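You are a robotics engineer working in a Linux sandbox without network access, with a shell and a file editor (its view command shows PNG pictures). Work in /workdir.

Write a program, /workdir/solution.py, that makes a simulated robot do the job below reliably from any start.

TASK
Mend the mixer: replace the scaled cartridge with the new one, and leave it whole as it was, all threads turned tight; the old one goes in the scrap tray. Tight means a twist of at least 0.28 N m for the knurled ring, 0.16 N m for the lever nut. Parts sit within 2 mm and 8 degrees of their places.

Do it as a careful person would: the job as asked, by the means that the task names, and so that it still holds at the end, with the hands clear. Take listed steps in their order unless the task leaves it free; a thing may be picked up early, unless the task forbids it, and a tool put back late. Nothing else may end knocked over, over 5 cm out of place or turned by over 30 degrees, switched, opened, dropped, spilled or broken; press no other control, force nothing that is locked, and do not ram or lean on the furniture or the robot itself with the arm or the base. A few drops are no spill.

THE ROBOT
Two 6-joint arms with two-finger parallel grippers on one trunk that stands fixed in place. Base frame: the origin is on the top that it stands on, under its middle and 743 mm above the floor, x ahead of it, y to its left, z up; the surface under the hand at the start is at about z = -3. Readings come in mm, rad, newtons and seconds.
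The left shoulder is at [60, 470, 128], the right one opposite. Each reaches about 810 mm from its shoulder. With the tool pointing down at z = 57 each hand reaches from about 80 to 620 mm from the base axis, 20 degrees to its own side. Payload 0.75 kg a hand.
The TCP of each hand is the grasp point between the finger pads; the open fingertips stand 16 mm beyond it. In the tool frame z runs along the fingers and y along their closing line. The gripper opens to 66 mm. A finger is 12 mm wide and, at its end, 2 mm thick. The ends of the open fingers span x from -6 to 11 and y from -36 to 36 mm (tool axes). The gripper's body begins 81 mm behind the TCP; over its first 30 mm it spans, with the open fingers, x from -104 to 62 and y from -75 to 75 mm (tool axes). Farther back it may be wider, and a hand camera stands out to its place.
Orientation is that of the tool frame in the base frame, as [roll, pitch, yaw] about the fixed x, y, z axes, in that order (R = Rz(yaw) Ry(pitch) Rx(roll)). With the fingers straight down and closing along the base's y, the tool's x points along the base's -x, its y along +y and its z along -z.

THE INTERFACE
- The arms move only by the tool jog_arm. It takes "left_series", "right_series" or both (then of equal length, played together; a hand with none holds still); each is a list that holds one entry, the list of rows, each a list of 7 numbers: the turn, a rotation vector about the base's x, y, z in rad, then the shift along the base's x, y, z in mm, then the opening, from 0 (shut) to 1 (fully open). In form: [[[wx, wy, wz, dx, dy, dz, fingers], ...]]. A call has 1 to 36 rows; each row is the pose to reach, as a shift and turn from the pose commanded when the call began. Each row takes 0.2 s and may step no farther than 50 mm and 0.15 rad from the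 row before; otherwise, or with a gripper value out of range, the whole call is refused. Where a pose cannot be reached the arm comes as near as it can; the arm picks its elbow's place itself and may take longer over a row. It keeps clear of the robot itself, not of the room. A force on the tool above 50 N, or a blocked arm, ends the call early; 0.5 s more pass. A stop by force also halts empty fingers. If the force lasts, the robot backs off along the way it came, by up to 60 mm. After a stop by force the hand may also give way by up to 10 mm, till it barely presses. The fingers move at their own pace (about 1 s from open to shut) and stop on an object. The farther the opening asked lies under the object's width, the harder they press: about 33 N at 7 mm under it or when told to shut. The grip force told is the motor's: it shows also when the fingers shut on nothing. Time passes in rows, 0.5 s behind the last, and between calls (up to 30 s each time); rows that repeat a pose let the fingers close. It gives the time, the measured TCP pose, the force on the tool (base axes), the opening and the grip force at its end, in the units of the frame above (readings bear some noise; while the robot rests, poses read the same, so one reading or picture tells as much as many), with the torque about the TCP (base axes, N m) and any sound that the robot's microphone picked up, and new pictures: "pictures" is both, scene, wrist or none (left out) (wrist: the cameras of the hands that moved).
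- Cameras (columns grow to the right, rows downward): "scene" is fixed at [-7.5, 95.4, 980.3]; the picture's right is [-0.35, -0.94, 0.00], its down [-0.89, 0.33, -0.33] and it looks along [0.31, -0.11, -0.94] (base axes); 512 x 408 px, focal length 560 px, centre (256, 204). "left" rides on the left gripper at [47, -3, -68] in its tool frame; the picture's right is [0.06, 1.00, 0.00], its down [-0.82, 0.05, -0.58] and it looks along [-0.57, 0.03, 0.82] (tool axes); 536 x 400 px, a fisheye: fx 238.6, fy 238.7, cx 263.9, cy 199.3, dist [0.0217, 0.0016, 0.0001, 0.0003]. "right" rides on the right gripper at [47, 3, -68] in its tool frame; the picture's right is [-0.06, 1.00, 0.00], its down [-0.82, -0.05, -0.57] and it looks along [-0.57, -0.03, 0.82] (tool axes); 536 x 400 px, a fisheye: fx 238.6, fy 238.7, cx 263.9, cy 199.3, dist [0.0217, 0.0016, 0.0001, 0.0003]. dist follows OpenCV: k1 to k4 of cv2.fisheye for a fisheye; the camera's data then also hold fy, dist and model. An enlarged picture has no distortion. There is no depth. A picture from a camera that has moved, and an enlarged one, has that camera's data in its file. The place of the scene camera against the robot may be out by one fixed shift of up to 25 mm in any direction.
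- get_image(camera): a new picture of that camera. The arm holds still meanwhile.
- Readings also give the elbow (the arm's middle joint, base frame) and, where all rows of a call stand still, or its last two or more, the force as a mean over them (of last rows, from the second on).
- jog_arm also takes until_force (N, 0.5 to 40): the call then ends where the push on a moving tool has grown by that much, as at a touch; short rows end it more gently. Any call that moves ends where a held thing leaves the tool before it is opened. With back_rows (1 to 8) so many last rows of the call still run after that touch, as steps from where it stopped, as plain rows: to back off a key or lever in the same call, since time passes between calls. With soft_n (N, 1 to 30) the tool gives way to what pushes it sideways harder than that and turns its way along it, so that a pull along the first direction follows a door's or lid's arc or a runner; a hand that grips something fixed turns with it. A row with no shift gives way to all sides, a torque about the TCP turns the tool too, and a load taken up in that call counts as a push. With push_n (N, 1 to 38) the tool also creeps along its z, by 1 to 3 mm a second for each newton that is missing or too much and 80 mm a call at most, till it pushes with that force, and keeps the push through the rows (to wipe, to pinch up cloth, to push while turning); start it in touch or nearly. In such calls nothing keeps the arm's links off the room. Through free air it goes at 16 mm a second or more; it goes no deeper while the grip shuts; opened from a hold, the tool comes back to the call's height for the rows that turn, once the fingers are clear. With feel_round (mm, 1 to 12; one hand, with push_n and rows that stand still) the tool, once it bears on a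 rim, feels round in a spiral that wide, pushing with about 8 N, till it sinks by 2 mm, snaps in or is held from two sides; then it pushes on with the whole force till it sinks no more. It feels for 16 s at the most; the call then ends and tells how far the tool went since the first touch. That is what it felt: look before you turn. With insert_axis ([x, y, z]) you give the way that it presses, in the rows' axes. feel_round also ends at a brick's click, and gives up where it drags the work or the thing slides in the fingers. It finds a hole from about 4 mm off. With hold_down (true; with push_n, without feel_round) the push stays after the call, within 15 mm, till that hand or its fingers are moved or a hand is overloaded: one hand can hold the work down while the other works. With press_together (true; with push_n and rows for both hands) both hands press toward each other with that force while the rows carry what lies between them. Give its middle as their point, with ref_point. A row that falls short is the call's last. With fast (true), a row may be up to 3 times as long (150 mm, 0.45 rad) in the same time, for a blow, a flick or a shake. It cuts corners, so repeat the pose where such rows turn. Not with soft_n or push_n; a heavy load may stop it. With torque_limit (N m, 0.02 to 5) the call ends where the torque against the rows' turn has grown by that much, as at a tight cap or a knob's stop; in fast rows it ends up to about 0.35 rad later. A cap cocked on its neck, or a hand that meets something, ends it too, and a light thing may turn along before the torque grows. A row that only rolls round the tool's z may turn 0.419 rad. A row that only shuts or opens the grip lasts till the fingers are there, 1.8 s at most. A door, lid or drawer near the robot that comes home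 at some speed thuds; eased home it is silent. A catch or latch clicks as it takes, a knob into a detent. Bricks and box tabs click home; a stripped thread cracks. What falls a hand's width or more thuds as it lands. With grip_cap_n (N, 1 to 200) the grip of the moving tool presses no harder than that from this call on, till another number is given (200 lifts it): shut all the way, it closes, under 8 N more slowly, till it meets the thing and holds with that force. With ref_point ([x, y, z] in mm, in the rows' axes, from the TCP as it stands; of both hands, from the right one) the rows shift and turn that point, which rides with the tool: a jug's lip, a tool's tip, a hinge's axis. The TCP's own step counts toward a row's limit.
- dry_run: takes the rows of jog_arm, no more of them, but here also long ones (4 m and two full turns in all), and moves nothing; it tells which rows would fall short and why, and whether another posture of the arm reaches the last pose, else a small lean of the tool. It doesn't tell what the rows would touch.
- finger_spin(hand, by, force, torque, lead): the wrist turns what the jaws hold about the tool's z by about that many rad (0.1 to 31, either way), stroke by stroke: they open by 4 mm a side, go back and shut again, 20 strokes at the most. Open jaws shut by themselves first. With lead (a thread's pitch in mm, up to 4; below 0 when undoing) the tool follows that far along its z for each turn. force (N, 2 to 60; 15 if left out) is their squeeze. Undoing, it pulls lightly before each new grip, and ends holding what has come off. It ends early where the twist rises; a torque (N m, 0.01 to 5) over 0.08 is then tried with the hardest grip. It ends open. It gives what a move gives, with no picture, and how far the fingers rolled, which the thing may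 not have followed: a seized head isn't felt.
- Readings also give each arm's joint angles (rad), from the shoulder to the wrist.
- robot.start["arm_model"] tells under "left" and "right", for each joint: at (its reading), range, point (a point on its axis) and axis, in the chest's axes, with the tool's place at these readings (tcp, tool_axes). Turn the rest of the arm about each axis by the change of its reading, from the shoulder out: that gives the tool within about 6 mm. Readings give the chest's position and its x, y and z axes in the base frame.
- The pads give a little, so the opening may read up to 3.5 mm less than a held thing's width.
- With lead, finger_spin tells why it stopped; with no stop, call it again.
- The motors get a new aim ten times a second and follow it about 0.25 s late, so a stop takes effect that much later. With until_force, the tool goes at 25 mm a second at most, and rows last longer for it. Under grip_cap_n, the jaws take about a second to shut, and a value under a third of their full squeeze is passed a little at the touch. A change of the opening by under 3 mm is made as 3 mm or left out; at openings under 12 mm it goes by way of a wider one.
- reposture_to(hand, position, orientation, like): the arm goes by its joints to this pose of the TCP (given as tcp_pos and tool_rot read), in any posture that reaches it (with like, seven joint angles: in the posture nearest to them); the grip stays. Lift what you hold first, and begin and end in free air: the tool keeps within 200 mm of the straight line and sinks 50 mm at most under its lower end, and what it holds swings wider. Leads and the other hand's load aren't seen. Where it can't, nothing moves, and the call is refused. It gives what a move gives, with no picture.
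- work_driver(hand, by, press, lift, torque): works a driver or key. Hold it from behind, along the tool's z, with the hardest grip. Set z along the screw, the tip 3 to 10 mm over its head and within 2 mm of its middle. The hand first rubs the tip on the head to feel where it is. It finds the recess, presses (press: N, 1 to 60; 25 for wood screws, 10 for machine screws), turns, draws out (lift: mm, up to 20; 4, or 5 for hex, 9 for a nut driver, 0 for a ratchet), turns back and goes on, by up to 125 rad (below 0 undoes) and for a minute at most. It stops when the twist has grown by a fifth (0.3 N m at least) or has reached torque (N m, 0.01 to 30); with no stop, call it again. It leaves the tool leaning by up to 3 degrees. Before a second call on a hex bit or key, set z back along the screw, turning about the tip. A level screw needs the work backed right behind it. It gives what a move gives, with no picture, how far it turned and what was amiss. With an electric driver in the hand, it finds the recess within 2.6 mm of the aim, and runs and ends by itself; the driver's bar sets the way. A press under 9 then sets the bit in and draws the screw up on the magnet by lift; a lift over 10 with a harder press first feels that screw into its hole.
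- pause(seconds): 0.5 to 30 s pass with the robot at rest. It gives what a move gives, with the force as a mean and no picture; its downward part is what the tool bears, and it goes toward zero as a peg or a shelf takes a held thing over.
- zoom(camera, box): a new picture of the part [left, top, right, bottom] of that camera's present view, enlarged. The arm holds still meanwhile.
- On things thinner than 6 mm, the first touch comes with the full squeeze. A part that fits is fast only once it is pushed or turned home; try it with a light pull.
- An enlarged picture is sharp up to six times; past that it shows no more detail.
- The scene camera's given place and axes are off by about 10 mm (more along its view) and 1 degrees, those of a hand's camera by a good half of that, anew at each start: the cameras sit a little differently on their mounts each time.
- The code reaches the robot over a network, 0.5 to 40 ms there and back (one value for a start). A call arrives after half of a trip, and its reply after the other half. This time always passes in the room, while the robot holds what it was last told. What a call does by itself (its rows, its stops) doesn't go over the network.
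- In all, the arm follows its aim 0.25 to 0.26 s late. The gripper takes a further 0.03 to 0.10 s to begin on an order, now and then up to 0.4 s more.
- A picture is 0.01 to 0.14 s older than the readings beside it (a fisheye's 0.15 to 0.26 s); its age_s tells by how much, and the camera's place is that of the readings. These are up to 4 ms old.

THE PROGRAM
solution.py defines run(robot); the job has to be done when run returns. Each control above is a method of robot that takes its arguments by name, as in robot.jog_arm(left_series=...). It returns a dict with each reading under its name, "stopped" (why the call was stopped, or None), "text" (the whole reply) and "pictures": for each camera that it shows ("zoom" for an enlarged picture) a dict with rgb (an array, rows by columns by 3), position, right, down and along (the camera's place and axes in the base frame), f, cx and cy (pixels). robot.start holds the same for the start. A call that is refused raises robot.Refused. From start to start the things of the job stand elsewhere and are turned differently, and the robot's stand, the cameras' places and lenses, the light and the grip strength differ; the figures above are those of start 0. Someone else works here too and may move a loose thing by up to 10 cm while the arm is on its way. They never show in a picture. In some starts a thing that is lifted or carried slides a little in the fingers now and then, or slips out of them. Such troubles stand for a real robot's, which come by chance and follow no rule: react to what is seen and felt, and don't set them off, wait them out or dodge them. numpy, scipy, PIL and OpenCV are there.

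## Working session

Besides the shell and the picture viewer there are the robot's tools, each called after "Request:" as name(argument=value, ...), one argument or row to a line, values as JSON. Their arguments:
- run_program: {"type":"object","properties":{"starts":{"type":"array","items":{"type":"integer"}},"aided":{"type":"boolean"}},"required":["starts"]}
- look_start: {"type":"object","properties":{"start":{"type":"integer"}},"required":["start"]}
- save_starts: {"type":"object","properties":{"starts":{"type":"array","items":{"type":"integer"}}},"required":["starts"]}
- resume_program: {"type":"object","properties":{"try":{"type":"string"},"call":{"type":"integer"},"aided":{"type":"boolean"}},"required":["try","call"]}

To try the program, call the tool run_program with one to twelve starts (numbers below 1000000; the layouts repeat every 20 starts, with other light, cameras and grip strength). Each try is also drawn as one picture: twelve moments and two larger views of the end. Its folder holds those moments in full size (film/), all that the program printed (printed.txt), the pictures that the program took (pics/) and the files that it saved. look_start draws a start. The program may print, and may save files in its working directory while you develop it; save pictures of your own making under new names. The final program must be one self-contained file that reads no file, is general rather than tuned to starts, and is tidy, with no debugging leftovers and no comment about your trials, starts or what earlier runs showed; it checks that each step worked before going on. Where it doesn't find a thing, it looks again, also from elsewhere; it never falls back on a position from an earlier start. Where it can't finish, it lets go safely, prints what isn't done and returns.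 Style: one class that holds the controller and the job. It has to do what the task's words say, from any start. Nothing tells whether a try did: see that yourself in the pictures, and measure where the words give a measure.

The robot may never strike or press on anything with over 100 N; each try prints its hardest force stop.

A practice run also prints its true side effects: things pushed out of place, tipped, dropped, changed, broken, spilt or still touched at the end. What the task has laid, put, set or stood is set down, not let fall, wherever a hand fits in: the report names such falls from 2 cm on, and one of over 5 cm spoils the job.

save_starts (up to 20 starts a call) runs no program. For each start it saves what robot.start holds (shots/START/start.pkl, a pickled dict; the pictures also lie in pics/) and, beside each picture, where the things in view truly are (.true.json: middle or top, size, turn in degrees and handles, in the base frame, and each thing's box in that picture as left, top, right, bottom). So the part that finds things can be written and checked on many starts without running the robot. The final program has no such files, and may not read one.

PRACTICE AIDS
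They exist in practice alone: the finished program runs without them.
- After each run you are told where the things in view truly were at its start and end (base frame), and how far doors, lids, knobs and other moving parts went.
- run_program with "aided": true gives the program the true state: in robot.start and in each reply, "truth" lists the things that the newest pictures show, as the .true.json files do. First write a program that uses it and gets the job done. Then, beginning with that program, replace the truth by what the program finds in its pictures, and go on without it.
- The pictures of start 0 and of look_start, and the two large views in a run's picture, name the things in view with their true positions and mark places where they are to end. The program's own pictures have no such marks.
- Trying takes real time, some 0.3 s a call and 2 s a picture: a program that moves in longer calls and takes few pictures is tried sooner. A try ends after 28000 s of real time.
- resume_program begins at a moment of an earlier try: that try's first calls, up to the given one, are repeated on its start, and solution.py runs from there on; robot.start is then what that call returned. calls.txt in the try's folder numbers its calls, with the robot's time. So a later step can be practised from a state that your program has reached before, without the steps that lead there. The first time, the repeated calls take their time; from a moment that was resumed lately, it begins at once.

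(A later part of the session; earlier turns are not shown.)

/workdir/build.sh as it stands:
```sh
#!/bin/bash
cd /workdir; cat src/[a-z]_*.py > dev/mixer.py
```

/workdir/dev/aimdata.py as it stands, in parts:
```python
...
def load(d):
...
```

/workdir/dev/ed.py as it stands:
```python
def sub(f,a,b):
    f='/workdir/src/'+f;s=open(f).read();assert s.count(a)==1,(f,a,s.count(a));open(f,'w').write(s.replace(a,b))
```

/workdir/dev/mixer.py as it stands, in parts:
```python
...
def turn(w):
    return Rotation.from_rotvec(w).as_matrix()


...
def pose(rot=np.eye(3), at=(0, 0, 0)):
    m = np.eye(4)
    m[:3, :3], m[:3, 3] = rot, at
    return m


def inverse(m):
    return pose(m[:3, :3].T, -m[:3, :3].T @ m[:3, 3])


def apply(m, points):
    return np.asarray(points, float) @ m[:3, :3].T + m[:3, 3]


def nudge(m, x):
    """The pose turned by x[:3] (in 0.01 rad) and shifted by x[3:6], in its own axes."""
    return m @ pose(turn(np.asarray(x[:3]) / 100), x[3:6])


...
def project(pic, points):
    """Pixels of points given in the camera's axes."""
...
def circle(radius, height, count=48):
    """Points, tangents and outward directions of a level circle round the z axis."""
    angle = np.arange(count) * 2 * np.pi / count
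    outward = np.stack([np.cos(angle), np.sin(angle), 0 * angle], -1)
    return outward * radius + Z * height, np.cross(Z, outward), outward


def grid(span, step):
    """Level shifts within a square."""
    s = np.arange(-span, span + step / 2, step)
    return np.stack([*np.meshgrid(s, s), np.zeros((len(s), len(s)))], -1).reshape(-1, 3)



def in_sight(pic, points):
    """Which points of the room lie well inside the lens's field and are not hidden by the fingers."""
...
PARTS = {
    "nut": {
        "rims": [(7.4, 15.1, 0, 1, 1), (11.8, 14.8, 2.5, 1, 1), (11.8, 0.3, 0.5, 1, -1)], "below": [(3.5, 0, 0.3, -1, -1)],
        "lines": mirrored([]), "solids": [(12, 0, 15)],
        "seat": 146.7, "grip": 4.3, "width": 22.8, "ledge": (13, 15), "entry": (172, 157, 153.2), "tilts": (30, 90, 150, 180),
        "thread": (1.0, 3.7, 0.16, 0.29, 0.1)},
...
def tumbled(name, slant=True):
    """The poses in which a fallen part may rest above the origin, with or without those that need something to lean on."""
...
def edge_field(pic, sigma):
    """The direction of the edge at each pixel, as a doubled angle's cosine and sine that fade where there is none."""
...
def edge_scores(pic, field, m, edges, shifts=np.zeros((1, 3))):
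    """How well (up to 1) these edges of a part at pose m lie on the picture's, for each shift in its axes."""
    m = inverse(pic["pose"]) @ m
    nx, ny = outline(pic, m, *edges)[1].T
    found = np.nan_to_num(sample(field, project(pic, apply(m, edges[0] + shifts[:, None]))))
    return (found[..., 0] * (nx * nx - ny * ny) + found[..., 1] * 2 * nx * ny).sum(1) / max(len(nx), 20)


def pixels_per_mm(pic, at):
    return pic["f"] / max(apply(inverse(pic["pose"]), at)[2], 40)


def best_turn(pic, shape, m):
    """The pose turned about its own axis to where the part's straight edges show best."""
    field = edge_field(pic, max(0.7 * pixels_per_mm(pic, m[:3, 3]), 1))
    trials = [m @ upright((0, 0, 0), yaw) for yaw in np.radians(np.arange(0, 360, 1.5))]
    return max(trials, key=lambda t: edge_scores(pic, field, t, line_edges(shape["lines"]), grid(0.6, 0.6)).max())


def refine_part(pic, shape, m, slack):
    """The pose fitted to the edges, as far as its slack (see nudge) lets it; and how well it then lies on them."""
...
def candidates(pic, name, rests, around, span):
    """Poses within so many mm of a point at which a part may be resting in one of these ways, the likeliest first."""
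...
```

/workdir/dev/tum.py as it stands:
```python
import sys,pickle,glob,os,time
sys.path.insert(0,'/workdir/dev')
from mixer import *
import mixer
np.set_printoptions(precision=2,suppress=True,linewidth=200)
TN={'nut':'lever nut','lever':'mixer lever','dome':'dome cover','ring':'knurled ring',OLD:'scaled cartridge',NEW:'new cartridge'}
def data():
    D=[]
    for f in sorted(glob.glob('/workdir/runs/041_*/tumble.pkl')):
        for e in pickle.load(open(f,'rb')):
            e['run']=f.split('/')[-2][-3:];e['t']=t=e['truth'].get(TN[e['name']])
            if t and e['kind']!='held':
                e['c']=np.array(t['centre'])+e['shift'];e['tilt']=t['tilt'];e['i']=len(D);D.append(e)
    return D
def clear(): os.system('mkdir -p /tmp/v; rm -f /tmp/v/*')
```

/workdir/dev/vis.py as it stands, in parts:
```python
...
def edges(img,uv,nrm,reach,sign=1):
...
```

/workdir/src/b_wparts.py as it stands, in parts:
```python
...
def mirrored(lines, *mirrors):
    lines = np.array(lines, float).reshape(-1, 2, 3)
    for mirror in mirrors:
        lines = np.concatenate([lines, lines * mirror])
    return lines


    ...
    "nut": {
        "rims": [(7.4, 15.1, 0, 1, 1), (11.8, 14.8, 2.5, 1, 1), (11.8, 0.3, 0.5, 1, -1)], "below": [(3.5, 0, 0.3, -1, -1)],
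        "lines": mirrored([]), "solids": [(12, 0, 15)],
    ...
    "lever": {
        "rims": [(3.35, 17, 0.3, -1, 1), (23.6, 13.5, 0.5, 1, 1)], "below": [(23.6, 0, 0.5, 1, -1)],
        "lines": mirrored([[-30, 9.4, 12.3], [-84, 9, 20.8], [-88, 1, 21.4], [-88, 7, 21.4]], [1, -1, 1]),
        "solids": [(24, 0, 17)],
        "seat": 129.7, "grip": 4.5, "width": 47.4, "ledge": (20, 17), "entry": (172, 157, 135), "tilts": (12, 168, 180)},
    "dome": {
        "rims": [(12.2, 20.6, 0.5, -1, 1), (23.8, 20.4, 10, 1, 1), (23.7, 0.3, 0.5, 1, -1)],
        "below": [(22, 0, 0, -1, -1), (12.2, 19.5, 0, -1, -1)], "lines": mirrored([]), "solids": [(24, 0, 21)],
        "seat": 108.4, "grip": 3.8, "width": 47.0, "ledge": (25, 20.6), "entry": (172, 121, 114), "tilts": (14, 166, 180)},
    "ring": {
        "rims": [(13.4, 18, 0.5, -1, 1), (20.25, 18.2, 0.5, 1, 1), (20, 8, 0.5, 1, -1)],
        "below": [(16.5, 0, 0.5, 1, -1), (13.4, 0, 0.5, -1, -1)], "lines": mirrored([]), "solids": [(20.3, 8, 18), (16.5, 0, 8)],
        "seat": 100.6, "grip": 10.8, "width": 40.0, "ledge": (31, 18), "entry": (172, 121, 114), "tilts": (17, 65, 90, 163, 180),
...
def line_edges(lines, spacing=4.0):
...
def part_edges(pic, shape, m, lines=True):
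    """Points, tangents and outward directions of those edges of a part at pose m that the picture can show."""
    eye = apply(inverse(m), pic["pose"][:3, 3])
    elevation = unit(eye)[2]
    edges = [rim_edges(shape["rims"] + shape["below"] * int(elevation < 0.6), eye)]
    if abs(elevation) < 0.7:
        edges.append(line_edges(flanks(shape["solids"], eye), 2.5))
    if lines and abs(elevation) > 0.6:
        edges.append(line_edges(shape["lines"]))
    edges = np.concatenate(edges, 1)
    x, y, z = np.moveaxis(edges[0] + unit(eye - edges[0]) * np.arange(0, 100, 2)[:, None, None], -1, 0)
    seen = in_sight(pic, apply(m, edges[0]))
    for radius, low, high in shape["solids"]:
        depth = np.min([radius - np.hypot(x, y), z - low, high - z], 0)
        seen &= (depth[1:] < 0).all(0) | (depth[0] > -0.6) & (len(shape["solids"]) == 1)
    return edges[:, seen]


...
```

```bash
cd /workdir && grep -l "> recover" runs/*/log.txt; for f in $(grep -l "> recover" runs/*/log.txt); do echo == $f; grep -B14 "> recover" $f | grep -v TRUTH | tail -4 | cut -c1-200; grep -A3 "> recover" $f | tail -3 | cut -c1-160; done; cat dev/harness.py
```

```text
runs/037_start209/log.txt
runs/037_start216/log.txt
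runs/037_start217/log.txt
== runs/037_start209/log.txt
> set_down left aside
 [297] plan_spot left aside -> [168.  240.1  21.2]@-93 
  [298] jog_arm {} stopped: stopped in row 5 (left hand): the held thing left the tool; the commanded pose is now the measured one | stopped in row 5 (left hand): the held thing left the tool; the com
> recover ring
  [328] press left [285.5 145.8 123.1]@-3 3.00 -> 25.35 tip [  0.3   0.2 136. ] tilt [-0.1 -0.2] yaw 0.2 gap 31.2 grip 2.3 F [0.5, 0.2, 14.3] Tz 0.05
 [330] feel_foot ring -> 118.05 
[330] recover ring -> 118.05 
== runs/037_start216/log.txt
[709] pick left lever -> True 
> lower_onto lever
  [710] jog_arm {} stopped: stopped in row 9 (left hand): the held thing left the tool; the commanded pose is now the measured one | stopped in row 9 (left hand): the held thing left the tool; the com
> recover lever
 > search left lever
    cand [ 35.5 144.9  -4.3]@23 0.92
    cand [ 35.5 144.9  -4.3]@23 0.92
== runs/037_start217/log.txt
 [612] press left [311.9 137.4 115.8]@87 6 -> 15.15 tip [  0.3  -0.4 120. ] tilt [-0.3 -0.4] yaw 81.9 gap 39.5 grip 33.2 F [-1.0, -0.4, 11.8] Tz 0.02
 [621] press left [309.2 135.9 115.8]@87 6 -> 15.55 tip [ -0.5  -0.7 120.4] tilt [-0.4 -0.3] yaw 82.1 gap 39.5 grip 33.2 F [2.3, -2.9, 16.1] Tz -0.04
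  [624] jog_arm {} stopped: stopped in row 3 (left hand): the held thing left the tool; the commanded pose is now the measured one | stopped in row 3 (left hand): the held thing left the tool; the com
> recover ring
  [660] press left [311.  136.3 121.5]@5 3.00 -> 11.49 tip [  0.9  -0.4 122.1] tilt [-0.5 -0.3] yaw -0.0 gap 30.7 grip 0.8 F [0.6, -0.7, 13.6] Tz 0.01
 [662] feel_foot ring -> 104.19 
[662] recover ring -> 104.19 
"""Development wrapper: logs calls, keeps checkpoints and pictures."""
import sys,pickle,time,traceback,copy,os
import mixer
from mixer import *
np.set_printoptions(precision=2,suppress=True,linewidth=220)
LOG=open('log.txt','w')
def log(*a): print(*a,file=LOG,flush=True)
class Spy:
    def __init__(s,robot,n=0): s._r=robot;s.start=robot.start;s.Refused=robot.Refused;s.n=n;s.truth={};s.hist=[];s._t(robot.start)
    def _t(s,r):
        for t in r.get('truth') or []:
            if 'centre' in t: s.truth[t['name']]=t
    def __getattr__(s,name):
        f=getattr(s._r,name)
        def g(**k):
            s.n+=1
            r=f(**k);s._t(r)
            s.hist.append((s.n,name,k,{a:b for a,b in r.items() if a!='pictures'}))
            if name not in('jog_arm','zoom','pause','get_image') or r.get('stopped') or 'heard' in r['text'] or 'short' in r['text'] or any(o in k for o in('push_n','until_force','torque_limit','soft_n')):
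                extra=[l for l in r['text'].split('\n') if not l.startswith(('left_','right_','chest','time_s','left joints','right joints','truth'))]
                log(f'  [{s.n}]',name,{a:b for a,b in k.items() if 'series' not in a},'stopped:',r.get('stopped'),'|',' / '.join(extra)[:400])
            return r
        return g
def state(job): return {k:copy.deepcopy(v) for k,v in job.__dict__.items() if k not in('robot','now') and not callable(v)}
def checkpoint(job,name):
    pickle.dump((job.robot.n,state(job),{a:b for a,b in job.now.items() if a!='pictures'}),open(f'cp_{name}.pkl','wb'));log('== checkpoint',name,'call',job.robot.n,'t',job.now['time_s'])
def restore(robot,path,cls=None):
    n,st,now=pickle.load(open(path,'rb'));cls=cls or MixerRepair
    job=cls.__new__(cls);job.__dict__.update(st);job.robot=Spy(robot,n);job.now=robot.start if 'left_tcp_pos' in robot.start else now
    return job
def rel(job,h='left'):
    m=inverse(job.mixer)@job.tool(h);w=rotvec(m[:3,:3]@(turn(Z*heading(m))@DOWN).T)
    return f"tip {apply(m,Z*TIP).round(1)} tilt {np.degrees(w[:2]).round(1)} yaw {np.degrees(heading(m)):.1f} gap {job.gap(h)} grip {job.now[h+'_grip_force']} F {job.now[h+'_ft_force']} Tz {job.now[h+'_torque'][2]}"
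SHOTS=[]
def keep(pic,tag,**k):
    SHOTS.append(dict(tag=tag,pic=pic,**k));pickle.dump(SHOTS,open('shots.pkl','wb'))
    cv2.imwrite(f's{len(SHOTS):02d}_{tag}.png',pic['rgb'][...,::-1])
def scene_zoom(job,P,tag,margin=4):
    sc=job.__dict__.get('scene') or job.robot.start['pictures']['scene']
    uv=project(sc,apply(inverse(given_pose(sc)),P));lo=uv.min(0)-margin;hi=uv.max(0)+margin
    keep(job.robot.zoom(camera='scene',box=[int(v) for v in(*np.maximum(lo,0),*np.minimum(hi,[512,408]))])['pictures']['zoom'],tag)
def tr(job,name):
    t=job.robot.truth.get(name)
    if not t: return f'{name}: -'
    c=apply(inverse(job.robot.W),t['centre']) if isinstance(job.robot.__dict__.get('W'),np.ndarray) else np.array(t['centre'])
    return f"{name}: {c.round(0)} yaw {t['yaw']} tilt {t['tilt']} z {t['foot_top_z']} size {t['size']}"
class Lab:
    """Helpers for hand experiments in the mixer's frame."""
    def __init__(s,job,start,h='left'):
        s.job=job;s.h=h;job.scene=pickle.load(open(f'/workdir/shots/{start}/start.pkl','rb'))['pictures']['scene']
    def at(s,x,y,z,yaw=0): return s.job.mixer@pointing_down([x,y,z+TIP],yaw)
    def box(s,x,y,z0,z1,r=35): return apply(s.job.mixer,[[x+a,y+b,z] for a in(-r,r) for b in(-r,r) for z in(z0,z1)])
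    def look(s,tag,x=0,y=0,z0=90,z1=200,r=35,scene=True):
        job,h=s.job,s.h;job.rest()
        keep(job.close_up(h,apply(job.tool(h),[[x,y,z] for x in(-30,30) for y in(-35,35) for z in(0,50)])),tag,tool=job.tool(h),mixer=job.mixer,gap=job.gap(h),truth=copy.deepcopy(job.robot.truth))
        if scene: scene_zoom(job,s.box(x,y,z0,z1,r),tag+'S')
    def down(s,x,y,z,yaw=0):
        job,h=s.job,s.h
        job.move(h,s.at(x,y,z+15,yaw));job.settle(h,s.at(x,y,z+8,yaw),1.5,2)
        job.move(h,s.at(x,y,z-1,yaw),speed=4);log('down',rel(job))

def truth_mixer(job):
    t=job.robot.truth['dome cover'];return upright([t['centre'][0],t['centre'][1],t['foot_top_z'][0]-108],np.radians(t['yaw']+90))
def tipz(job,h='left'): return apply(inverse(job.mixer)@job.tool(h),Z*TIP)[2]
def unscrew(L,z,width,pitch,name):
    job,h,at=L.job,L.h,L.at
    job.move(h,at(0,0,z+25));job.roll(h,-3.5);job.fingers(h,width+14);job.settle(h,at(0,0,z+25,-3.5),1,3);job.move(h,at(0,0,z,-3.5),speed=8)
    for i in range(8):
        n=job.robot.n;ok=job.settle(h,at(0,0,z,-3.5),0.8,1.3);n=job.robot.n-n
        job.fingers(h,0,grip_cap_n=200);z0=tipz(job);log('grip',ok,n,rel(job),job.now['time_s'])
        job.move(h,pose(at=Z*1.5)@job.tool(h),load=0)
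        a=job.roll(h,4.9,pitch*4.9/6.28);z1=tipz(job);log('turned',round(a,2),rel(job))
        job.move(h,pose(at=Z*6)@job.tool(h),load=0);log('pull',round(tipz(job)-z1,1),round(tipz(job)-z0,1),rel(job))
        if tipz(job)-z0>4.5: return True
        job.move(h,job.tool(h),load=0);job.fingers(h,width+12);job.roll(h,-a);z+=pitch*4.9/6.28
def fetch(L,x,y,z,g=66):
    job,h,at=L.job,L.h,L.at
    job.move(h,at(0,0,200));job.move(h,at(x,y,200));job.fingers(h,g);job.move(h,at(x,y,z+25));job.settle(h,at(x,y,z+25),1,3);job.move(h,at(x,y,z),speed=8);job.settle(h,at(x,y,z));job.fingers(h,0,grip_cap_n=200);log('grip',rel(job))
    job.move(h,at(x,y,200));job.move(h,at(0,0,200))
def lower(L,x,y,zend,yaw=0,top=6,step=3):
    job,h,at=L.job,L.h,L.at;load=0;stuck=0
    for i in range(30):
        z=tipz(job);job.move(h,at(x,y,z-step,yaw),load=load);p=z-tipz(job);log('   dn',round(load),rel(job))
        stuck=stuck+1 if load>=top and p<.4 else 0;load=np.clip(load+1.0*(step-p),0,top)
        if tipz(job)<zend or stuck>1: break
```

```bash
cd /workdir && diff dev/src_041/b_wparts.py src/b_wparts.py | sed -n 150,230p; ls runs/040_start308; python3 - <<'E'
import pickle
s=pickle.load(open('/workdir/shots/0/start.pkl','rb'))
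for k,v in s['arm_model']['left'].items(): print(k,v)
E
```

```text
---
> def candidates(pic, name, rests, around, span):
>     """Poses within so many mm of a point at which a part may be resting in one of these ways, the likeliest first."""
157,161c194,199
<         m = upright(around + tile)
<         edges = part_edges(pic, PARTS[name], m, lines=False)
<         if edges.shape[1] > 30:
<             scores = edge_scores(pic, field, m, edges[:, ::2], shifts)
<             found.append((scores.max(), m @ pose(at=shifts[scores.argmax()])))
---
>         for rest in rests:
>             m = pose(at=around + tile) @ rest
>             edges = part_edges(pic, PARTS[name], m, lines=False)
>             if edges.shape[1] > 30:
>                 scores = edge_scores(pic, field, m, edges[:, ::2], shifts @ m[:3, :3])
>                 found.append((scores.max(), pose(at=shifts[scores.argmax()]) @ m))
165,172c203,212
< def find_standing(pic, name, around, span):
<     """The pose of a part that stands on the table within so many mm of a point, or None."""
<     shape, best = PARTS[name], (None, SURE)
<     for m in candidates(pic, name, around, span):
<         if len(shape["lines"]):
<             m = best_turn(pic, shape, m)
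<         best = max(best, refine_part(pic, shape, m, on_table), key=lambda fit: fit[1])
<     return best[0]
---
> def find_resting(pic, name, around, span):
>     """The pose of a part that rests within so many mm of a point, and how sure that is; standing upright is preferred."""
>     shape, best = PARTS[name], (None, 0)
>     for rests, slack, handicap in (([pose()], on_table, 0), (tumbled(name), fallen, 0.08)):
>         for m in candidates(pic, name, rests, around, span) if best[1] < 0.85 else []:
>             if len(shape["lines"]) and abs(m[2, 2]) > 0.9:
>                 m = best_turn(pic, shape, m)
>             m, score = refine_part(pic, shape, m, slack)
>             best = max(best, (m, score - handicap), key=lambda fit: fit[1])
>     return best
calls.txt
cp_0.pkl
cp_1.pkl
cp_10.pkl
cp_11.pkl
cp_12.pkl
cp_2.pkl
cp_3.pkl
cp_4.pkl
cp_5.pkl
cp_6.pkl
cp_7.pkl
cp_8.pkl
cp_9.pkl
film
film.png
hist.pkl
log.txt
moves.txt
pics
pics.pkl
printed.txt
solution.py
at [1.06308, 0.4098, 0.00017, 0.75643, 0.0007, 1.99317, 1.05697]
range [[-3.05433, 3.05433], [-1.81514, 1.22173], [0.0, 0.0], [0.03491, 3.10669], [-3.05433, 3.05433], [-1.8326, 2.19911], [-3.05433, 3.05433]]
point [[60.0, 470.0, -48.0], [60.0, 470.0, 0.0], [60.0, 470.0, 0.0], [144.7, 317.8, 251.5], [234.0, 157.2, 330.2], [278.7, 76.8, 369.6], [277.8, 78.4, 264.8]]
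axis [[0.0, 0.0, -1.0], [0.8739, 0.4862, 0.0], [0.0, 0.0, 0.0], [0.8739, 0.4862, 0.0], [-0.4469, 0.8033, -0.3936], [0.874, 0.4859, -0.0006], [0.0092, -0.0152, 0.9998]]
slides [False, False, False, False, False, False, False]
tcp [277.0, 79.9, 169.9]
tool_axes [[-1.0, 0.0055, 0.0085], [0.0056, 0.9999, 0.0151], [-0.0084, 0.0152, -0.9999]]
```

```bash
cd /workdir && ./build.sh && cd dev && time python3 t_tum.py ring dome lever nut; cat refit.py; cat ../mont.py
```

```text
nut 180 #1: 179/0.68/4  
nut 180 #13: 169/0.62/8  142/0.55/3  141/0.56/5  178/0.77/6  
nut   0 #28: 0/0.89/10  0/0.87/12  0/0.88/11  0/0.89/12  
nut 180 #48: nan/0.00/nan  nan/0.00/nan  174/0.56/8  179/0.58/8  
nut 180 #58: 167/0.58/1  154/0.60/3  177/0.53/1  161/0.72/2  
nut  90 #73: 89/0.75/1  90/0.66/3  90/0.55/2  90/0.74/2  
nut   0 #96: 0/0.81/2  0/0.85/2  0/0.85/2  0/0.87/2  
nut   0 #121: 0/0.90/1  0/0.91/1  0/0.89/2  0/0.88/2  
nut 180 #145: 145/0.68/3  160/0.54/3  94/0.53/6  157/0.61/3  
nut   0 #159: 0/0.85/0  0/0.85/0  
nut 180 #192: 156/0.56/4  144/0.55/1  177/0.59/3  178/0.78/2  
lever 177 #3: 177/0.88/3  177/0.84/5  180/0.77/5  167/0.86/5  
lever 177 #18: 172/0.89/3  177/0.82/3  178/0.80/3  176/0.87/4  
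lever 177 #33: 172/0.82/5  176/0.79/7  180/0.75/7  176/0.80/6  
lever 177 #53: 173/0.83/3  177/0.85/2  177/0.88/3  177/0.83/2  
lever   0 #63: 0/0.88/2  0/0.84/1  0/0.89/1  0/0.95/0  
lever 177 #78: 163/0.82/2  176/0.84/3  179/0.79/3  174/0.82/3  
lever 177 #101: 27/0.82/1  177/0.77/1  0/0.77/3  176/0.85/1  
lever 177 #126: 176/0.81/1  174/0.86/1  179/0.79/1  175/0.86/0  
lever   0 #150: 0/0.83/1  0/0.90/0  0/0.92/1  
lever 177 #162: 169/0.86/3  172/0.84/1  180/0.79/1  165/0.82/1  
lever 177 #167: 164/0.83/1  177/0.82/2  0/0.89/2  176/0.89/1  
lever 177 #197: 169/0.89/3  176/0.79/1  0/0.79/2  174/0.81/2  
dome 180 #23: 15/0.79/5  178/0.80/5  178/0.86/5  179/0.85/5  
dome 180 #38: 0/0.80/3  179/0.81/6  179/0.84/6  180/0.82/6  
dome   0 #83: 0/0.95/1  0/0.94/2  0/0.92/2  0/0.91/2  
dome 180 #106: 16/0.71/2  178/0.69/2  178/0.71/2  175/0.69/2  
dome 180 #131: 179/0.81/0  176/0.76/1  179/0.84/1  180/0.81/1  
dome 180 #154: 0/0.81/1  178/0.79/1  179/0.79/1  178/0.76/0  
dome   0 #172: 0/0.93/1  0/0.94/1  0/0.96/1  0/0.91/1  
dome   0 #202: 0/0.92/6  0/0.85/5  0/0.84/4  0/0.82/4  
ring 168 #8: 0/0.81/4  26/0.67/7  17/0.71/6  0/0.82/5  
ring   0 #43: 0/0.94/7  0/0.94/9  0/0.94/8  0/0.92/8  
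ring 180 #68: 0/0.80/0  0/0.78/1  0/0.78/1  173/0.77/1  
ring 159 #88: 0/0.90/1  162/0.76/1  
ring 165 #111: 0/0.89/1  14/0.68/2  167/0.60/1  17/0.63/3  
ring 162 #136: 0/0.78/3  0/0.75/3  163/0.64/1  
ring   0 #177: 0/0.92/1  0/0.92/1  0/0.91/1  0/0.97/1  
max time 2.1406335830688477
from vv import *
import mixer
mixer.SURE=0.3
def bundle(views,make,p0,name,zs=1.0):
    p=np.array(p0,float);X_=np.zeros((len(views),6))
    for reach in (1.2,0.8,0.6,0.5):
        obs=[]
        for (pic,m),x in zip(views,X_):
            mm=nudge(m,x);sh=make(p);eye=apply(inverse(mm),pic['pose'][:3,3])
            def alle(sh): return np.concatenate([rim_edges(sh,eye),line_edges(sh)],1)
            e0=alle(sh);vis=part_edges(pic,sh,mm)[0]
            keep=np.array([(abs(vis-q).sum(1)<1e-9).any() for q in e0[0]])
            J=[]
            for i in range(len(p)):
                q=p.copy();q[i]+=1e-5;e1=alle(make(q));J.append((e1[0]-e0[0])[keep]/1e-5)
            e=e0[:,keep];sc=pixels_per_mm(pic,apply(mm,Z*sh['grip']))
            px,n=outline(pic,inverse(pic['pose'])@mm,*e);f,st=find_edges(np.sqrt(smooth(pic)+5),px,n,max(reach*sc,1.5))
            obs.append((e[0],np.array(J),f,n*(np.minimum(st/np.median(st),1)/sc)[:,None]))
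        def res(v):
            dp=v[:len(p)];XX=v[len(p):].reshape(-1,6);r=[(p+dp-p0)*.1]
            for (pic,m),x,(e,J,f,n) in zip(views,XX,obs):
                r+=[((project(pic,apply(inverse(pic['pose'])@nudge(m,x),e+np.tensordot(dp,J,1)))-f)*n).sum(1),x*[.5,.5,.001,.001,.001,.15/zs]]
            return np.concatenate(r)
        o=least_squares(res,np.r_[p*0,X_.ravel()],loss='cauchy',f_scale=reach/4,max_nfev=15)
        p=p+o.x[:len(p)];X_=o.x[len(p):].reshape(-1,6);print(p,np.median(abs(o.fun)))
    print('dz',X_[:,5]);PARTS[name]=make(p)
    for i,((pic,m),x) in enumerate(zip(views,X_)): draw(pic,name,nudge(m,x),f'{i:02d}')
    print('scores',np.array([refine_part(pic,PARTS[name],m,on_table)[1] for pic,m in views]))
    return p
import sys
from PIL import Image, ImageDraw
def mont(files,out,cols=3,size=None,rot=False):
    ims=[Image.open(f).convert('RGB') for f in files]
    if rot: ims=[i.rotate(180) for i in ims]
    if size: ims=[i.resize((size,int(size*i.height/i.width))) for i in ims]
    w=max(i.width for i in ims);h=max(i.height for i in ims)
    rows=(len(ims)+cols-1)//cols
    W=Image.new('RGB',(w*cols,h*rows))
    d=ImageDraw.Draw(W)
    for k,i in enumerate(ims):
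        W.paste(i,(w*(k%cols),h*(k//cols)))
        d.text((w*(k%cols)+3,h*(k//cols)+3),files[k].replace('runs/','').replace('/pics',''),fill=(255,255,0))
    W.save(out)
if __name__=='__main__':
    import argparse
    p=argparse.ArgumentParser();p.add_argument('files',nargs='+');p.add_argument('-o',default='m.png');p.add_argument('-c',type=int,default=3);p.add_argument('-s',type=int);p.add_argument('-r',action='store_true')
    a=p.parse_args();mont(a.files,a.o,a.c,a.s,a.r)
real	1m10.641s
user	2m9.170s
sys	0m10.109s
```

```bash
cd /workdir && cat > dev/t_crop.py <<'E'
from tum import *
D=data();clear()
ids=[int(a) for a in sys.argv[1:]]
ims=[]
for i in ids:
    e=D[i];pic=e['pic'];c=project(pic,apply(inverse(pic['pose']),e['c']));r=pixels_per_mm(pic,e['c'])*{'nut':22,'lever':65}.get(e['name'],36 if 'cart' not in e['name'] else 55)
    M=np.array([[150/r,0,150-c[0]*150/r],[0,150/r,150-c[1]*150/r]])
    im=cv2.warpAffine(np.ascontiguousarray(pic['rgb'][...,::-1]),M,(300,300),flags=cv2.INTER_CUBIC);cv2.putText(im,f"{i} {e['kind']} {e['tilt']}",(3,14),0,.5,(0,255,255));ims.append(im)
while len(ims)%5: ims.append(0*ims[0])
cv2.imwrite('/workdir/m.png',np.vstack([np.hstack(ims[k:k+5]) for k in range(0,len(ims),5)]))
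E
cd dev && python3 t_crop.py 8 11 68 69 70 88 111 43 44 178 23 24 154 83 84 13 14 58 61 97
```

```text
(no output)
```

View /workdir/m.png

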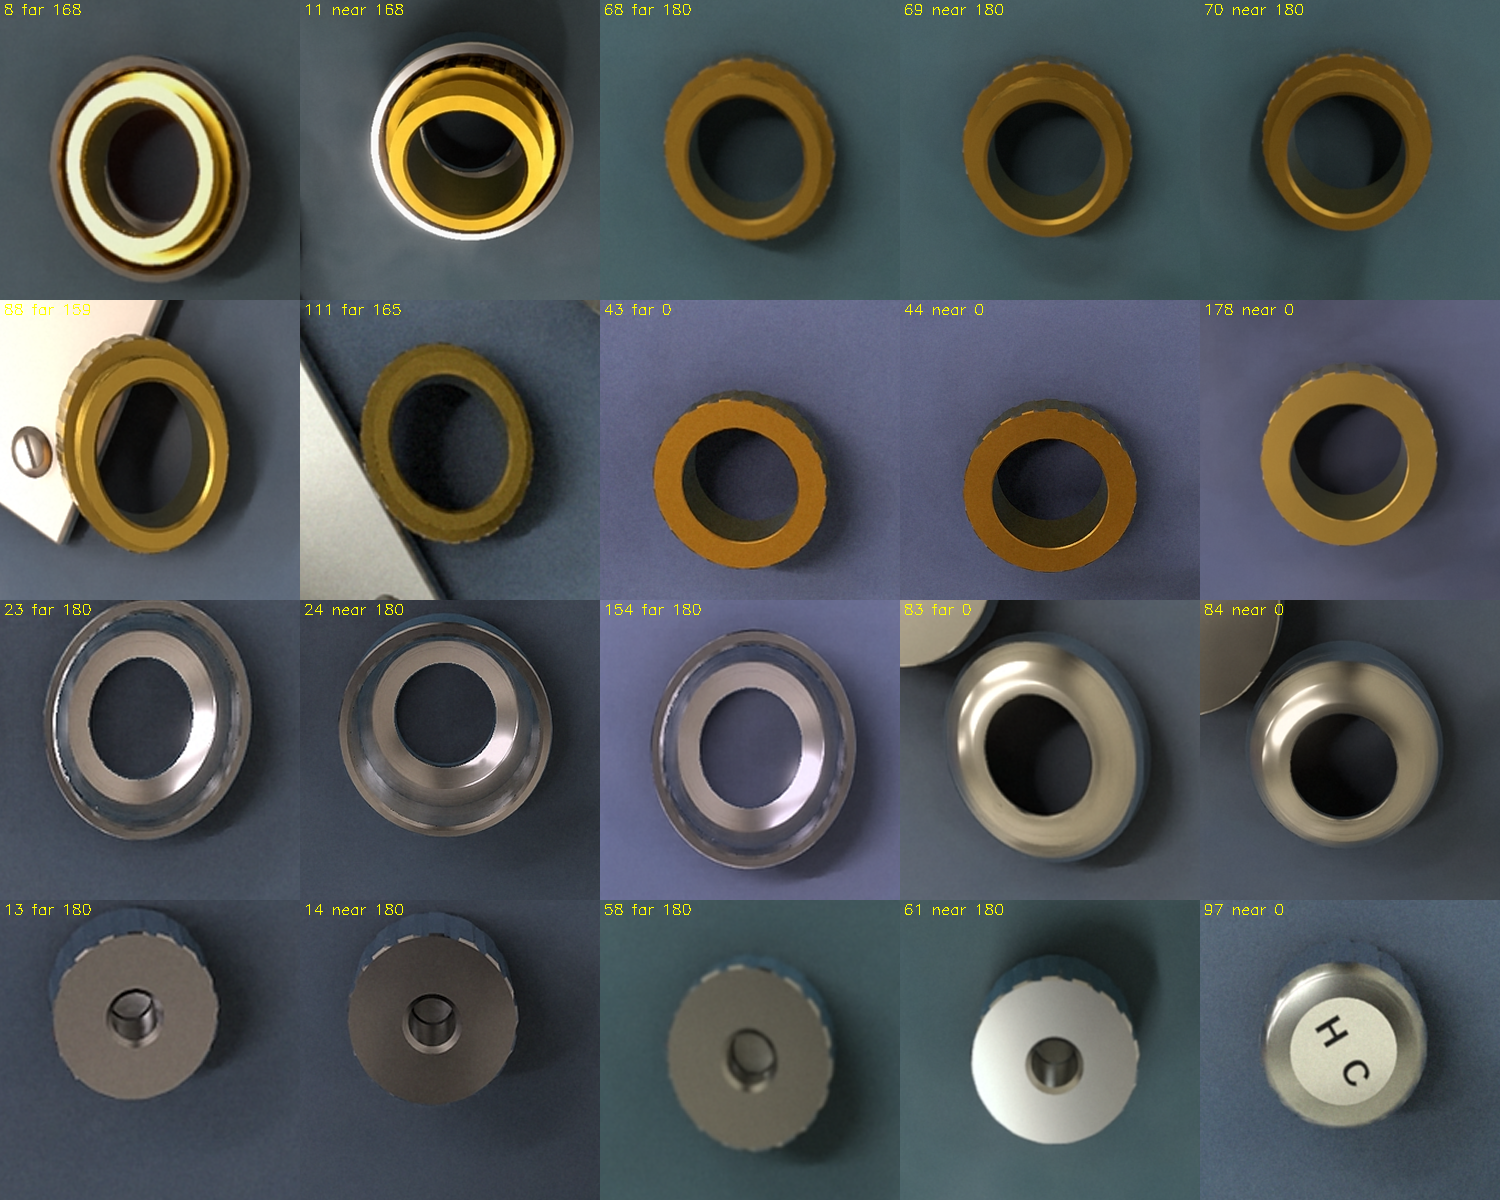

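```bash
cd /workdir/dev && python3 t_crop.py 101 102 103 169 199 4 19 64 151 152 && cat > t_radial.py <<'E'
from tum import *
D=data()
# for flat flipped parts: map of edge support of circles (radius, height) about the fitted axis
name=sys.argv[1];H={'nut':15,'dome':21,'ring':18,'lever':17}[name]
acc=[];R=np.arange(2,25,.2);Hs=np.arange(-2,H+2.1,.5)
for e in D:
    if e['name']!=name or e['kind']!='near' or e['tilt']<176: continue
    pic=e['pic'];rest=[m for m in tumbled(name) if m[2,2]<-.999]
    c=candidates(pic,name,rest,np.r_[e['c'][:2],e['floor']],45 if name=='lever' else 15)
    if not c: continue
    m=c[0]
    if name=='lever': m=best_turn(pic,PARTS[name],m)
    m,sc=refine_part(pic,PARTS[name],m,lambda m,x:nudge(m,x*[0,0,3,1,1,.15]))
    if sc<.6: continue
    f=edge_field(pic,max(.25*pixels_per_mm(pic,m[:3,3]),1))
    acc.append([[edge_scores(pic,f,m,np.array(circle(r,h,40)))[0] for r in R] for h in Hs])
A=np.mean(acc,0);print(name,len(acc))
from scipy.ndimage import maximum_filter
for i,j in zip(*np.nonzero((A==maximum_filter(A,(7,5)))&(A>.45))): print(f'  r {R[j]:.1f} h {Hs[i]:.1f} {A[i,j]:.2f}')
E
(python3 t_radial.py nut; python3 t_radial.py dome) & (python3 t_radial.py ring; python3 t_radial.py lever); wait
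```

```text
ring 3
  r 17.4 h -0.5 0.83
  r 13.4 h 1.0 0.99
  r 18.2 h 1.5 0.79
  r 19.8 h 6.0 0.90
  r 16.2 h 8.0 0.60
  r 17.0 h 10.0 0.62
  r 12.2 h 12.5 0.71
  r 19.2 h 12.5 0.64
  r 20.6 h 16.0 0.68
  r 13.4 h 17.0 0.64
  r 20.4 h 18.5 0.68
  r 14.0 h 19.0 0.66
nut 6
  r 4.2 h 0.0 0.92
  r 11.8 h 0.5 0.89
  r 13.4 h 5.0 0.52
  r 2.0 h 6.5 0.50
dome 15
  r 21.8 h 0.0 0.80
  r 23.6 h 0.0 0.96
  r 21.2 h 1.5 0.79
  r 15.6 h 3.0 0.46
  r 23.2 h 5.5 0.75
  r 19.2 h 7.5 0.58
  r 24.2 h 7.5 0.67
  r 20.2 h 10.0 0.57
  r 22.2 h 11.0 0.50
  r 23.6 h 14.0 0.52
  r 21.6 h 15.0 0.63
  r 17.8 h 16.0 0.78
  r 23.0 h 18.0 0.58
  r 12.6 h 18.5 0.94
  r 21.2 h 18.5 0.57
  r 22.4 h 21.0 0.57
lever 30
  r 23.2 h -1.0 0.90
  r 5.4 h -0.5 0.63
```

View /workdir/m.png

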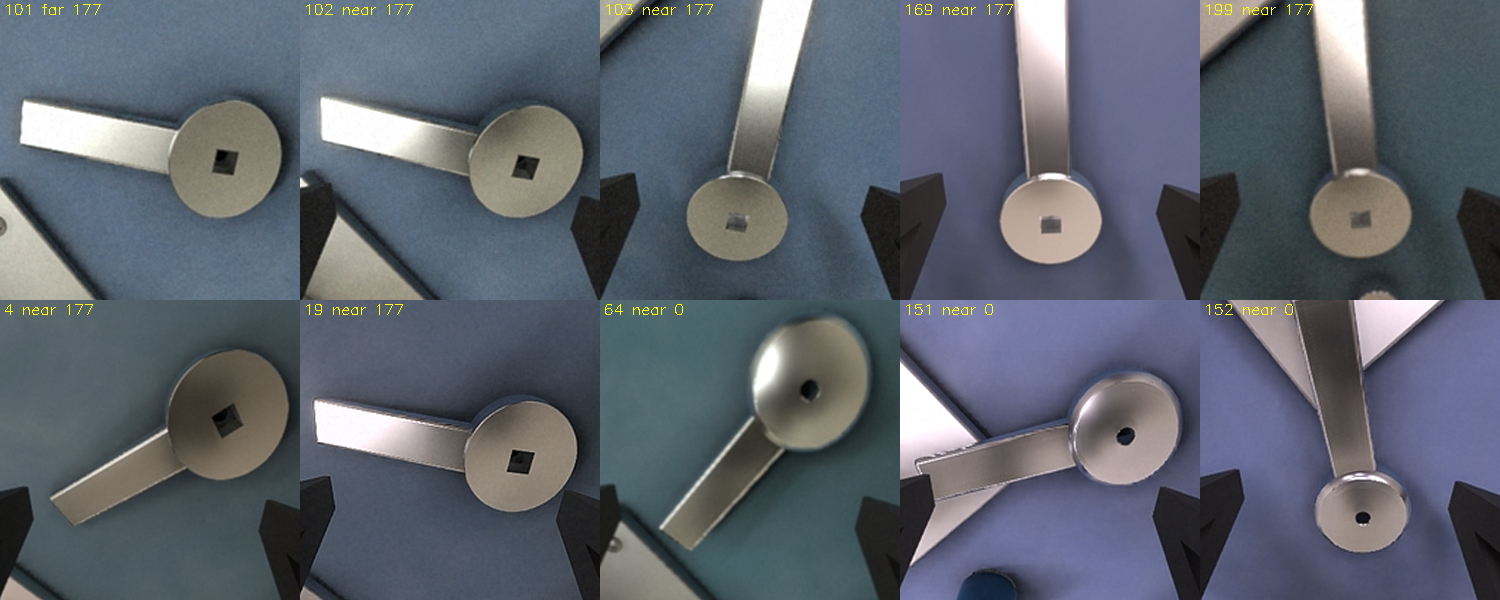

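```bash
cd /workdir && PYTHONPATH=dev python3 - <<'E'
from ed import sub
f='b_wparts.py'
sub(f,'"below": [(3.5, 0, 0.3, -1, -1)]','"below": [(4.2, 0, 0, -1, -1)]')
sub(f,'"below": [(23.6, 0, 0.5, 1, -1)]','"below": [(5.4, 0, 0, -1, -1), (23.6, 0, 0.5, 1, -1)]')
sub(f,'"below": [(22, 0, 0, -1, -1), (12.2, 19.5, 0, -1, -1)]','"below": [(21.8, 0, 0, -1, -1), (12.6, 18.5, 0, -1, -1)]')
sub(f,'"rims": [(13.4, 18, 0.5, -1, 1), (20.25, 18.2, 0.5, 1, 1), (20, 8, 0.5, 1, -1)]','"rims": [(20.25, 18.2, 0.5, 1, 1), (13.4, 18, 0.5, -1, 1), (20, 7.3, 0.5, 1, -1)]')
sub(f,'"below": [(16.5, 0, 0.5, 1, -1), (13.4, 0, 0.5, -1, -1)], "lines": mirrored([]), "solids": [(20.3, 8, 18), (16.5, 0, 8)]','"below": [(17.6, 0, 0.5, 1, -1), (13.4, 0.7, 0.5, -1, -1)], "lines": mirrored([]), "solids": [(20.3, 7.3, 18), (17.5, 0, 7.3)]')
E
./build.sh; cat > dev/t_face.py <<'E'
from tum import *
from multiprocessing import Pool
D=data()
def mark(pic,shape,m):
    r=(shape['rims'] if m[2,2]>-.5 else shape['below'])[0]
    e=np.array(circle(*r[:2],40));e=e[:,in_sight(pic,apply(m,e[0]))]
    return edge_scores(pic,edge_field(pic,max(.3*pixels_per_mm(pic,m[:3,3]),1)),m,e,grid(.6,.3)).max()
def one(e):
    name,pic=e['name'],e['pic'];shape=PARTS[name];c=e['c'];span=45 if name=='lever' else 15 if e['kind']=='near' else 30;out=[]
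    T=tumbled(name)
    for rests,slack in (([pose()],on_table),([m for m in T if m[2,2]>.7],fallen),([m for m in T if abs(m[2,2])<.7],fallen),([m for m in T if m[2,2]<-.7],fallen)):
        best=(0,0,0)
        for m in candidates(pic,name,rests,np.r_[c[:2],e['floor']],span)[:5]:
            if len(shape['lines']) and abs(m[2,2])>.9: m=best_turn(pic,shape,m)
            m,s=refine_part(pic,shape,m,slack)
            if s>0: best=max(best,(s,mark(pic,shape,m),np.degrees(np.arccos(np.clip(m[2,2],-1,1)))))
        out.append(best)
    return e['i'],name,e['kind'],e['tilt'],out
if __name__=='__main__':
    cv2.setNumThreads(1);R=Pool(2).map(one,[e for e in D if e['kind']=='near' and any(a in e['name'] for a in sys.argv[1:])],1)
    for name in TN:
        for r in sorted([r for r in R if r[1]==name],key=lambda r:r[3])[::2 if name=='lever' else 1]:
            print(f"{name[:5]} {r[3]:3} #{r[0]:3}",' | '.join(f"{100*s:2.0f} {100*k:3.0f} {t:3.0f}" for s,k,t in r[4]))
E
cd dev; time python3 t_face.py nut ring lever dome
```

```text
nut   0 # 29 87  99   0 | 91  99   1 | 56  45  96 | 60  43 156
nut   0 # 30 88  98   0 | 93  99   1 | 53  49  88 | 66  19 178
nut   0 # 31 89  93   0 | 90  93   1 | 53  54  92 | 53  12 179
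nut   0 # 97 85  99   0 | 87  99   3 | 46  35  93 | 56  34 150
nut   0 # 98 85  99   0 | 87  99   6 | 56  44  88 | 60  32 151
nut   0 # 99 87  90   0 | 84  89   4 | 56  61  92 | 57  36 156
nut   0 #122 91  99   0 | 93  99   4 | 53  58 100 | 65  39 150
nut   0 #123 89  99   0 | 91  99   3 | 48  33  92 | 67  36 142
nut   0 #124 88  92   0 | 87  90   7 | 49  61  93 | 60   8 177
nut   0 #160 85  91   0 | 82  93   9 | 48  47  84 | 57  29 147
nut  90 # 74 31  42   0 | 44  63  31 | 73  13  90 | 43  39 153
nut  90 # 75 36  51   0 | 51  52  32 | 63  43  90 | 49  31 149
nut  90 # 76 32  59   0 | 39  60  24 | 82  99  90 | 35  41 154
nut 180 # 14 39   9   0 | 48  26  36 | 42  66  97 | 67  82 178
nut 180 # 15 43  28   0 | 53  25  37 | 49  39  85 | 71  81 178
nut 180 # 16 46  42   0 | 63  52  35 | 47  56  91 | 90  99 179
nut 180 # 49  0   0   0 |  0   0   0 |  0   0   0 |  0   0   0
nut 180 # 50 39  45   0 | 58  65  39 | 47  47  82 | 72  76 174
nut 180 # 51 25  24   0 | 51  28  42 | 36  37  90 | 75  84 180
nut 180 # 59 44  14   0 | 56  32  35 | 48  64  92 | 69  82 178
nut 180 # 60 49  49   0 | 58  37  36 | 54  71  90 | 70  78 176
nut 180 # 61 33  42   0 | 58  40  37 | 46  48  82 | 79  97 176
nut 180 #146 36  46   0 | 49  31  38 | 54  77  96 | 65  86 178
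nut 180 #147 39  47   0 | 57  46  34 | 61  84  94 | 64  82 179
nut 180 #148 30  34   0 | 46  36  37 | 51  60  94 | 72  89 179
nut 180 #193 47  14   0 | 54  30  37 | 39  56  97 | 69  81 177
nut 180 #194 38  35   0 | 54  40  34 | 41  31  97 | 72  79 177
nut 180 #195 46  45   0 | 59  45  39 | 45  44  91 | 88  98 178
lever   0 # 64 84  92   0 | 85  92  11 |  0   0   0 | 74  60 168
lever   0 # 66 95  98   0 | 90  98   5 |  0   0   0 | 72  50 167
lever   0 #152 92  96   0 | 92  96   1 |  0   0   0 | 54  37 171
lever 177 #  5 74  31   0 | 78  21   7 |  0   0   0 | 76  58 180
lever 177 # 19 58  25   0 | 82  51  18 |  0   0   0 | 84  71 177
lever 177 # 21 59  84   0 | 73  88  11 |  0   0   0 | 86  66 174
lever 177 # 35 71  30   0 | 79  33   2 |  0   0   0 | 77  67 179
lever 177 # 54 53  24   0 | 64  49  25 |  0   0   0 | 85  63 177
lever 177 # 56 56  21   0 | 61  23  10 |  0   0   0 | 86  72 177
lever 177 # 80 73  37   0 | 77  34  13 |  0   0   0 | 79  67 179
lever 177 #102 55  17   0 | 74  34  12 |  0   0   0 | 82  72 178
lever 177 #104 62  92   0 | 79  90  13 |  0   0   0 | 78  50 176
lever 177 #128 71  31   0 | 75  34   2 |  0   0   0 | 83  76 179
lever 177 #163 63  18   0 | 82  69  19 |  0   0   0 | 84  71 176
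lever 177 #165 64  78   0 | 86  77  17 |  0   0   0 | 86  77 176
lever 177 #169 89  82   0 | 93  79   8 |  0   0   0 | 88  87 177
lever 177 #198 69  23   0 | 80  66  25 |  0   0   0 | 81  73 176
lever 177 #200 69  87   0 | 76  78  13 |  0   0   0 | 83  71 175
dome   0 # 84 94  99   0 | 79  99   7 |  0   0   0 | 57  35 166
dome   0 # 85 92  99   0 | 77  98   7 |  0   0   0 | 53  31 168
dome   0 # 86 91  99   0 | 81  99   2 |  0   0   0 | 51  68 163
dome   0 #173 94  99   0 | 90  98   1 |  0   0   0 | 57  48 160
dome   0 #174 96  99   0 | 82  99   4 |  0   0   0 | 61  50 166
dome   0 #175 91  99   0 | 87  99   2 |  0   0   0 | 62  41 166
dome   0 #203 85  97   0 | 79  92  10 |  0   0   0 | 54  46 168
dome   0 #204 84  96   0 | 73  85  10 |  0   0   0 | 59  52 163
dome   0 #205 82  99   0 | 76  98   6 |  0   0   0 | 54  41 163
dome 180 # 24 40  47   0 | 56  45  25 |  0   0   0 | 90  80 179
dome 180 # 25 57  40   0 | 60  37  24 |  0   0   0 | 93  90 180
dome 180 # 26 55  33   0 | 65  48  29 |  0   0   0 | 95  93 179
dome 180 # 39 45  38   0 | 63  45  25 |  0   0   0 | 90  81 179
dome 180 # 40 55  42   0 | 62  46  18 |  0   0   0 | 90  87 180
dome 180 # 41 50  31   0 | 61  38   5 |  0   0   0 | 90  86 180
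dome 180 #107 43  56   0 | 56  39  20 |  0   0   0 | 83  72 179
dome 180 #108 44  36   0 | 55  37  22 |  0   0   0 | 88  81 180
dome 180 #109 47  25   0 | 51  29   9 |  0   0   0 | 86  84 179
dome 180 #132 54  40   0 | 65  52  21 |  0   0   0 | 87  70 179
dome 180 #133 61  49   0 | 72  54  19 |  0   0   0 | 91  85 180
dome 180 #134 41  51   0 | 68  52  24 |  0   0   0 | 92  86 179
dome 180 #155 49  52   0 | 63  45  26 |  0   0   0 | 91  85 179
dome 180 #156 58  46   0 | 61  46  15 |  0   0   0 | 90  85 179
dome 180 #157 40  50   0 | 59  60  11 |  0   0   0 | 90  90 180
ring   0 # 44 95  92   0 | 95  91   1 | 56  43  68 | 64  51 171
ring   0 # 45 95  93   0 | 95  92   1 | 60  50  62 | 63  48 172
ring   0 # 46 93  94   0 | 96  93   2 | 50  41  64 | 61  38 170
ring   0 #178 93  91   0 | 93  91   1 | 55  43  64 | 64  42 173
ring   0 #179 91  91   0 | 91  89   1 | 60  51  63 | 61  42 173
ring   0 #180 97  98   0 | 97  97   2 | 54  43  63 | 63  38 170
ring 159 # 89 54  57   0 | 69  50  16 | 46  49  65 | 90  86 160
ring 162 #137 75  78   0 | 80  61  11 | 65  69  56 | 84  81 166
ring 162 #138 62  60   0 | 69  55   7 | 48  29  60 | 89  86 163
ring 165 #112 63  63   0 | 76  92  15 | 55  47  65 | 82  64 166
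ring 165 #113 52  56   0 | 61  41  10 | 49  42  68 | 87  85 166
ring 165 #114 59  75   0 | 68  91  13 | 57  49  65 | 86  81 166
ring 168 #  9 66  90   0 | 76  80  26 | 68  63  63 | 92  96 166
ring 168 # 10 68  92   0 | 78  79  18 | 70  66  63 | 92  91 168
ring 168 # 11 82  90   0 | 84  91   3 | 69  84  61 | 91  96 170
ring 180 # 69 78  64   0 | 80  66   7 | 61  54  60 | 88  80 179
ring 180 # 70 78  63   0 | 72  63   1 | 61  74  61 | 91  84 179
ring 180 # 71 66  42   0 | 73  45   8 | 52  56  61 | 89  91 177
real	1m27.134s
user	2m34.893s
sys	0m17.063s
```

```bash
cd /workdir && PYTHONPATH=dev python3 - <<'E'
from ed import sub
f='b_wparts.py'
sub(f,'"below": [(5.4, 0, 0, -1, -1), (23.6, 0, 0.5, 1, -1)]','"below": [(23.6, 0, 0.5, 1, -1)]')
sub(f,'''        "solids": [(24, 0, 17)],
''','''        "lines below": mirrored([[-30, 9.4, 6], [-84, 9, 14.5], [-88, 1, 15], [-88, 7, 15], [4.8, 0.7, 0], [4.8, 4, 0],
                                 [-4.8, 0.7, 0], [-4.8, 4, 0], [-4.1, 4.8, 0], [4.1, 4.8, 0]], [1, -1, 1]),
        "solids": [(24, 0, 17)],
''')
sub(f,'''        edges.append(line_edges(shape["lines"]))''','''        edges.append(line_edges(shape["lines"] if elevation > 0 else shape.get("lines below", [])))''')
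E
./build.sh; cat > dev/t_lev.py <<'E'
from tum import *
from multiprocessing import Pool
D=data();name='lever';V=[]
for e in D:
    if e['name']==name and e['kind']=='near' and e['tilt']>170 and e['i']%2:
        pic=e['pic'];m=candidates(pic,name,[m for m in tumbled(name) if m[2,2]<-.999],np.r_[e['c'][:2],e['floor']],45)[0]
        m=best_turn(pic,PARTS[name],m)@pose(turn(Y*np.radians(-2.7)),-Z*.5);V.append((pic,m))
print(apply(V[0][1],[[-88,0,21.4],[0,0,17]])[:,2])
def sc(p):
    a,b,c,d,e,s,w=p;sh=dict(PARTS[name]);sh['lines below']=mirrored([[-30,a,b],[-84,c,d],[e,1,d+.5],[e,7,d+.5],[s,.7,0],[s,4,0],[-s,.7,0],[-s,4,0],[-4.1,w,0],[4.1,w,0]],[1,-1,1])
    return np.mean([refine_part(pic,sh,m,lambda m,x:nudge(m,x*[0,0,3,1,1,.15]))[1] for pic,m in V])
p=np.array([9.4,6,9,14.5,-88,4.8,4.8]);cv2.setNumThreads(1);P=Pool(2)
for it in range(2):
    for i,st in enumerate((.4,1.5,.4,1.5,.7,.25,.25)):
        T=[p+np.eye(7)[i]*st*k/(1+it) for k in(-2,-1,0,1,2,3)];S=P.map(sc,T);p=T[np.argmax(S)]
    print(p,max(S))
E
cd dev; time python3 t_lev.py
```

```text
[-6.05 -5.8 ]
[  9.8    9.     9.    17.5  -87.3    5.05   5.3 ] 0.8759559229170157
[ 10.     9.     9.2   17.5  -87.3    5.05   5.3 ] 0.878087989797
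real	0m27.080s
user	0m46.786s
sys	0m4.210s
```

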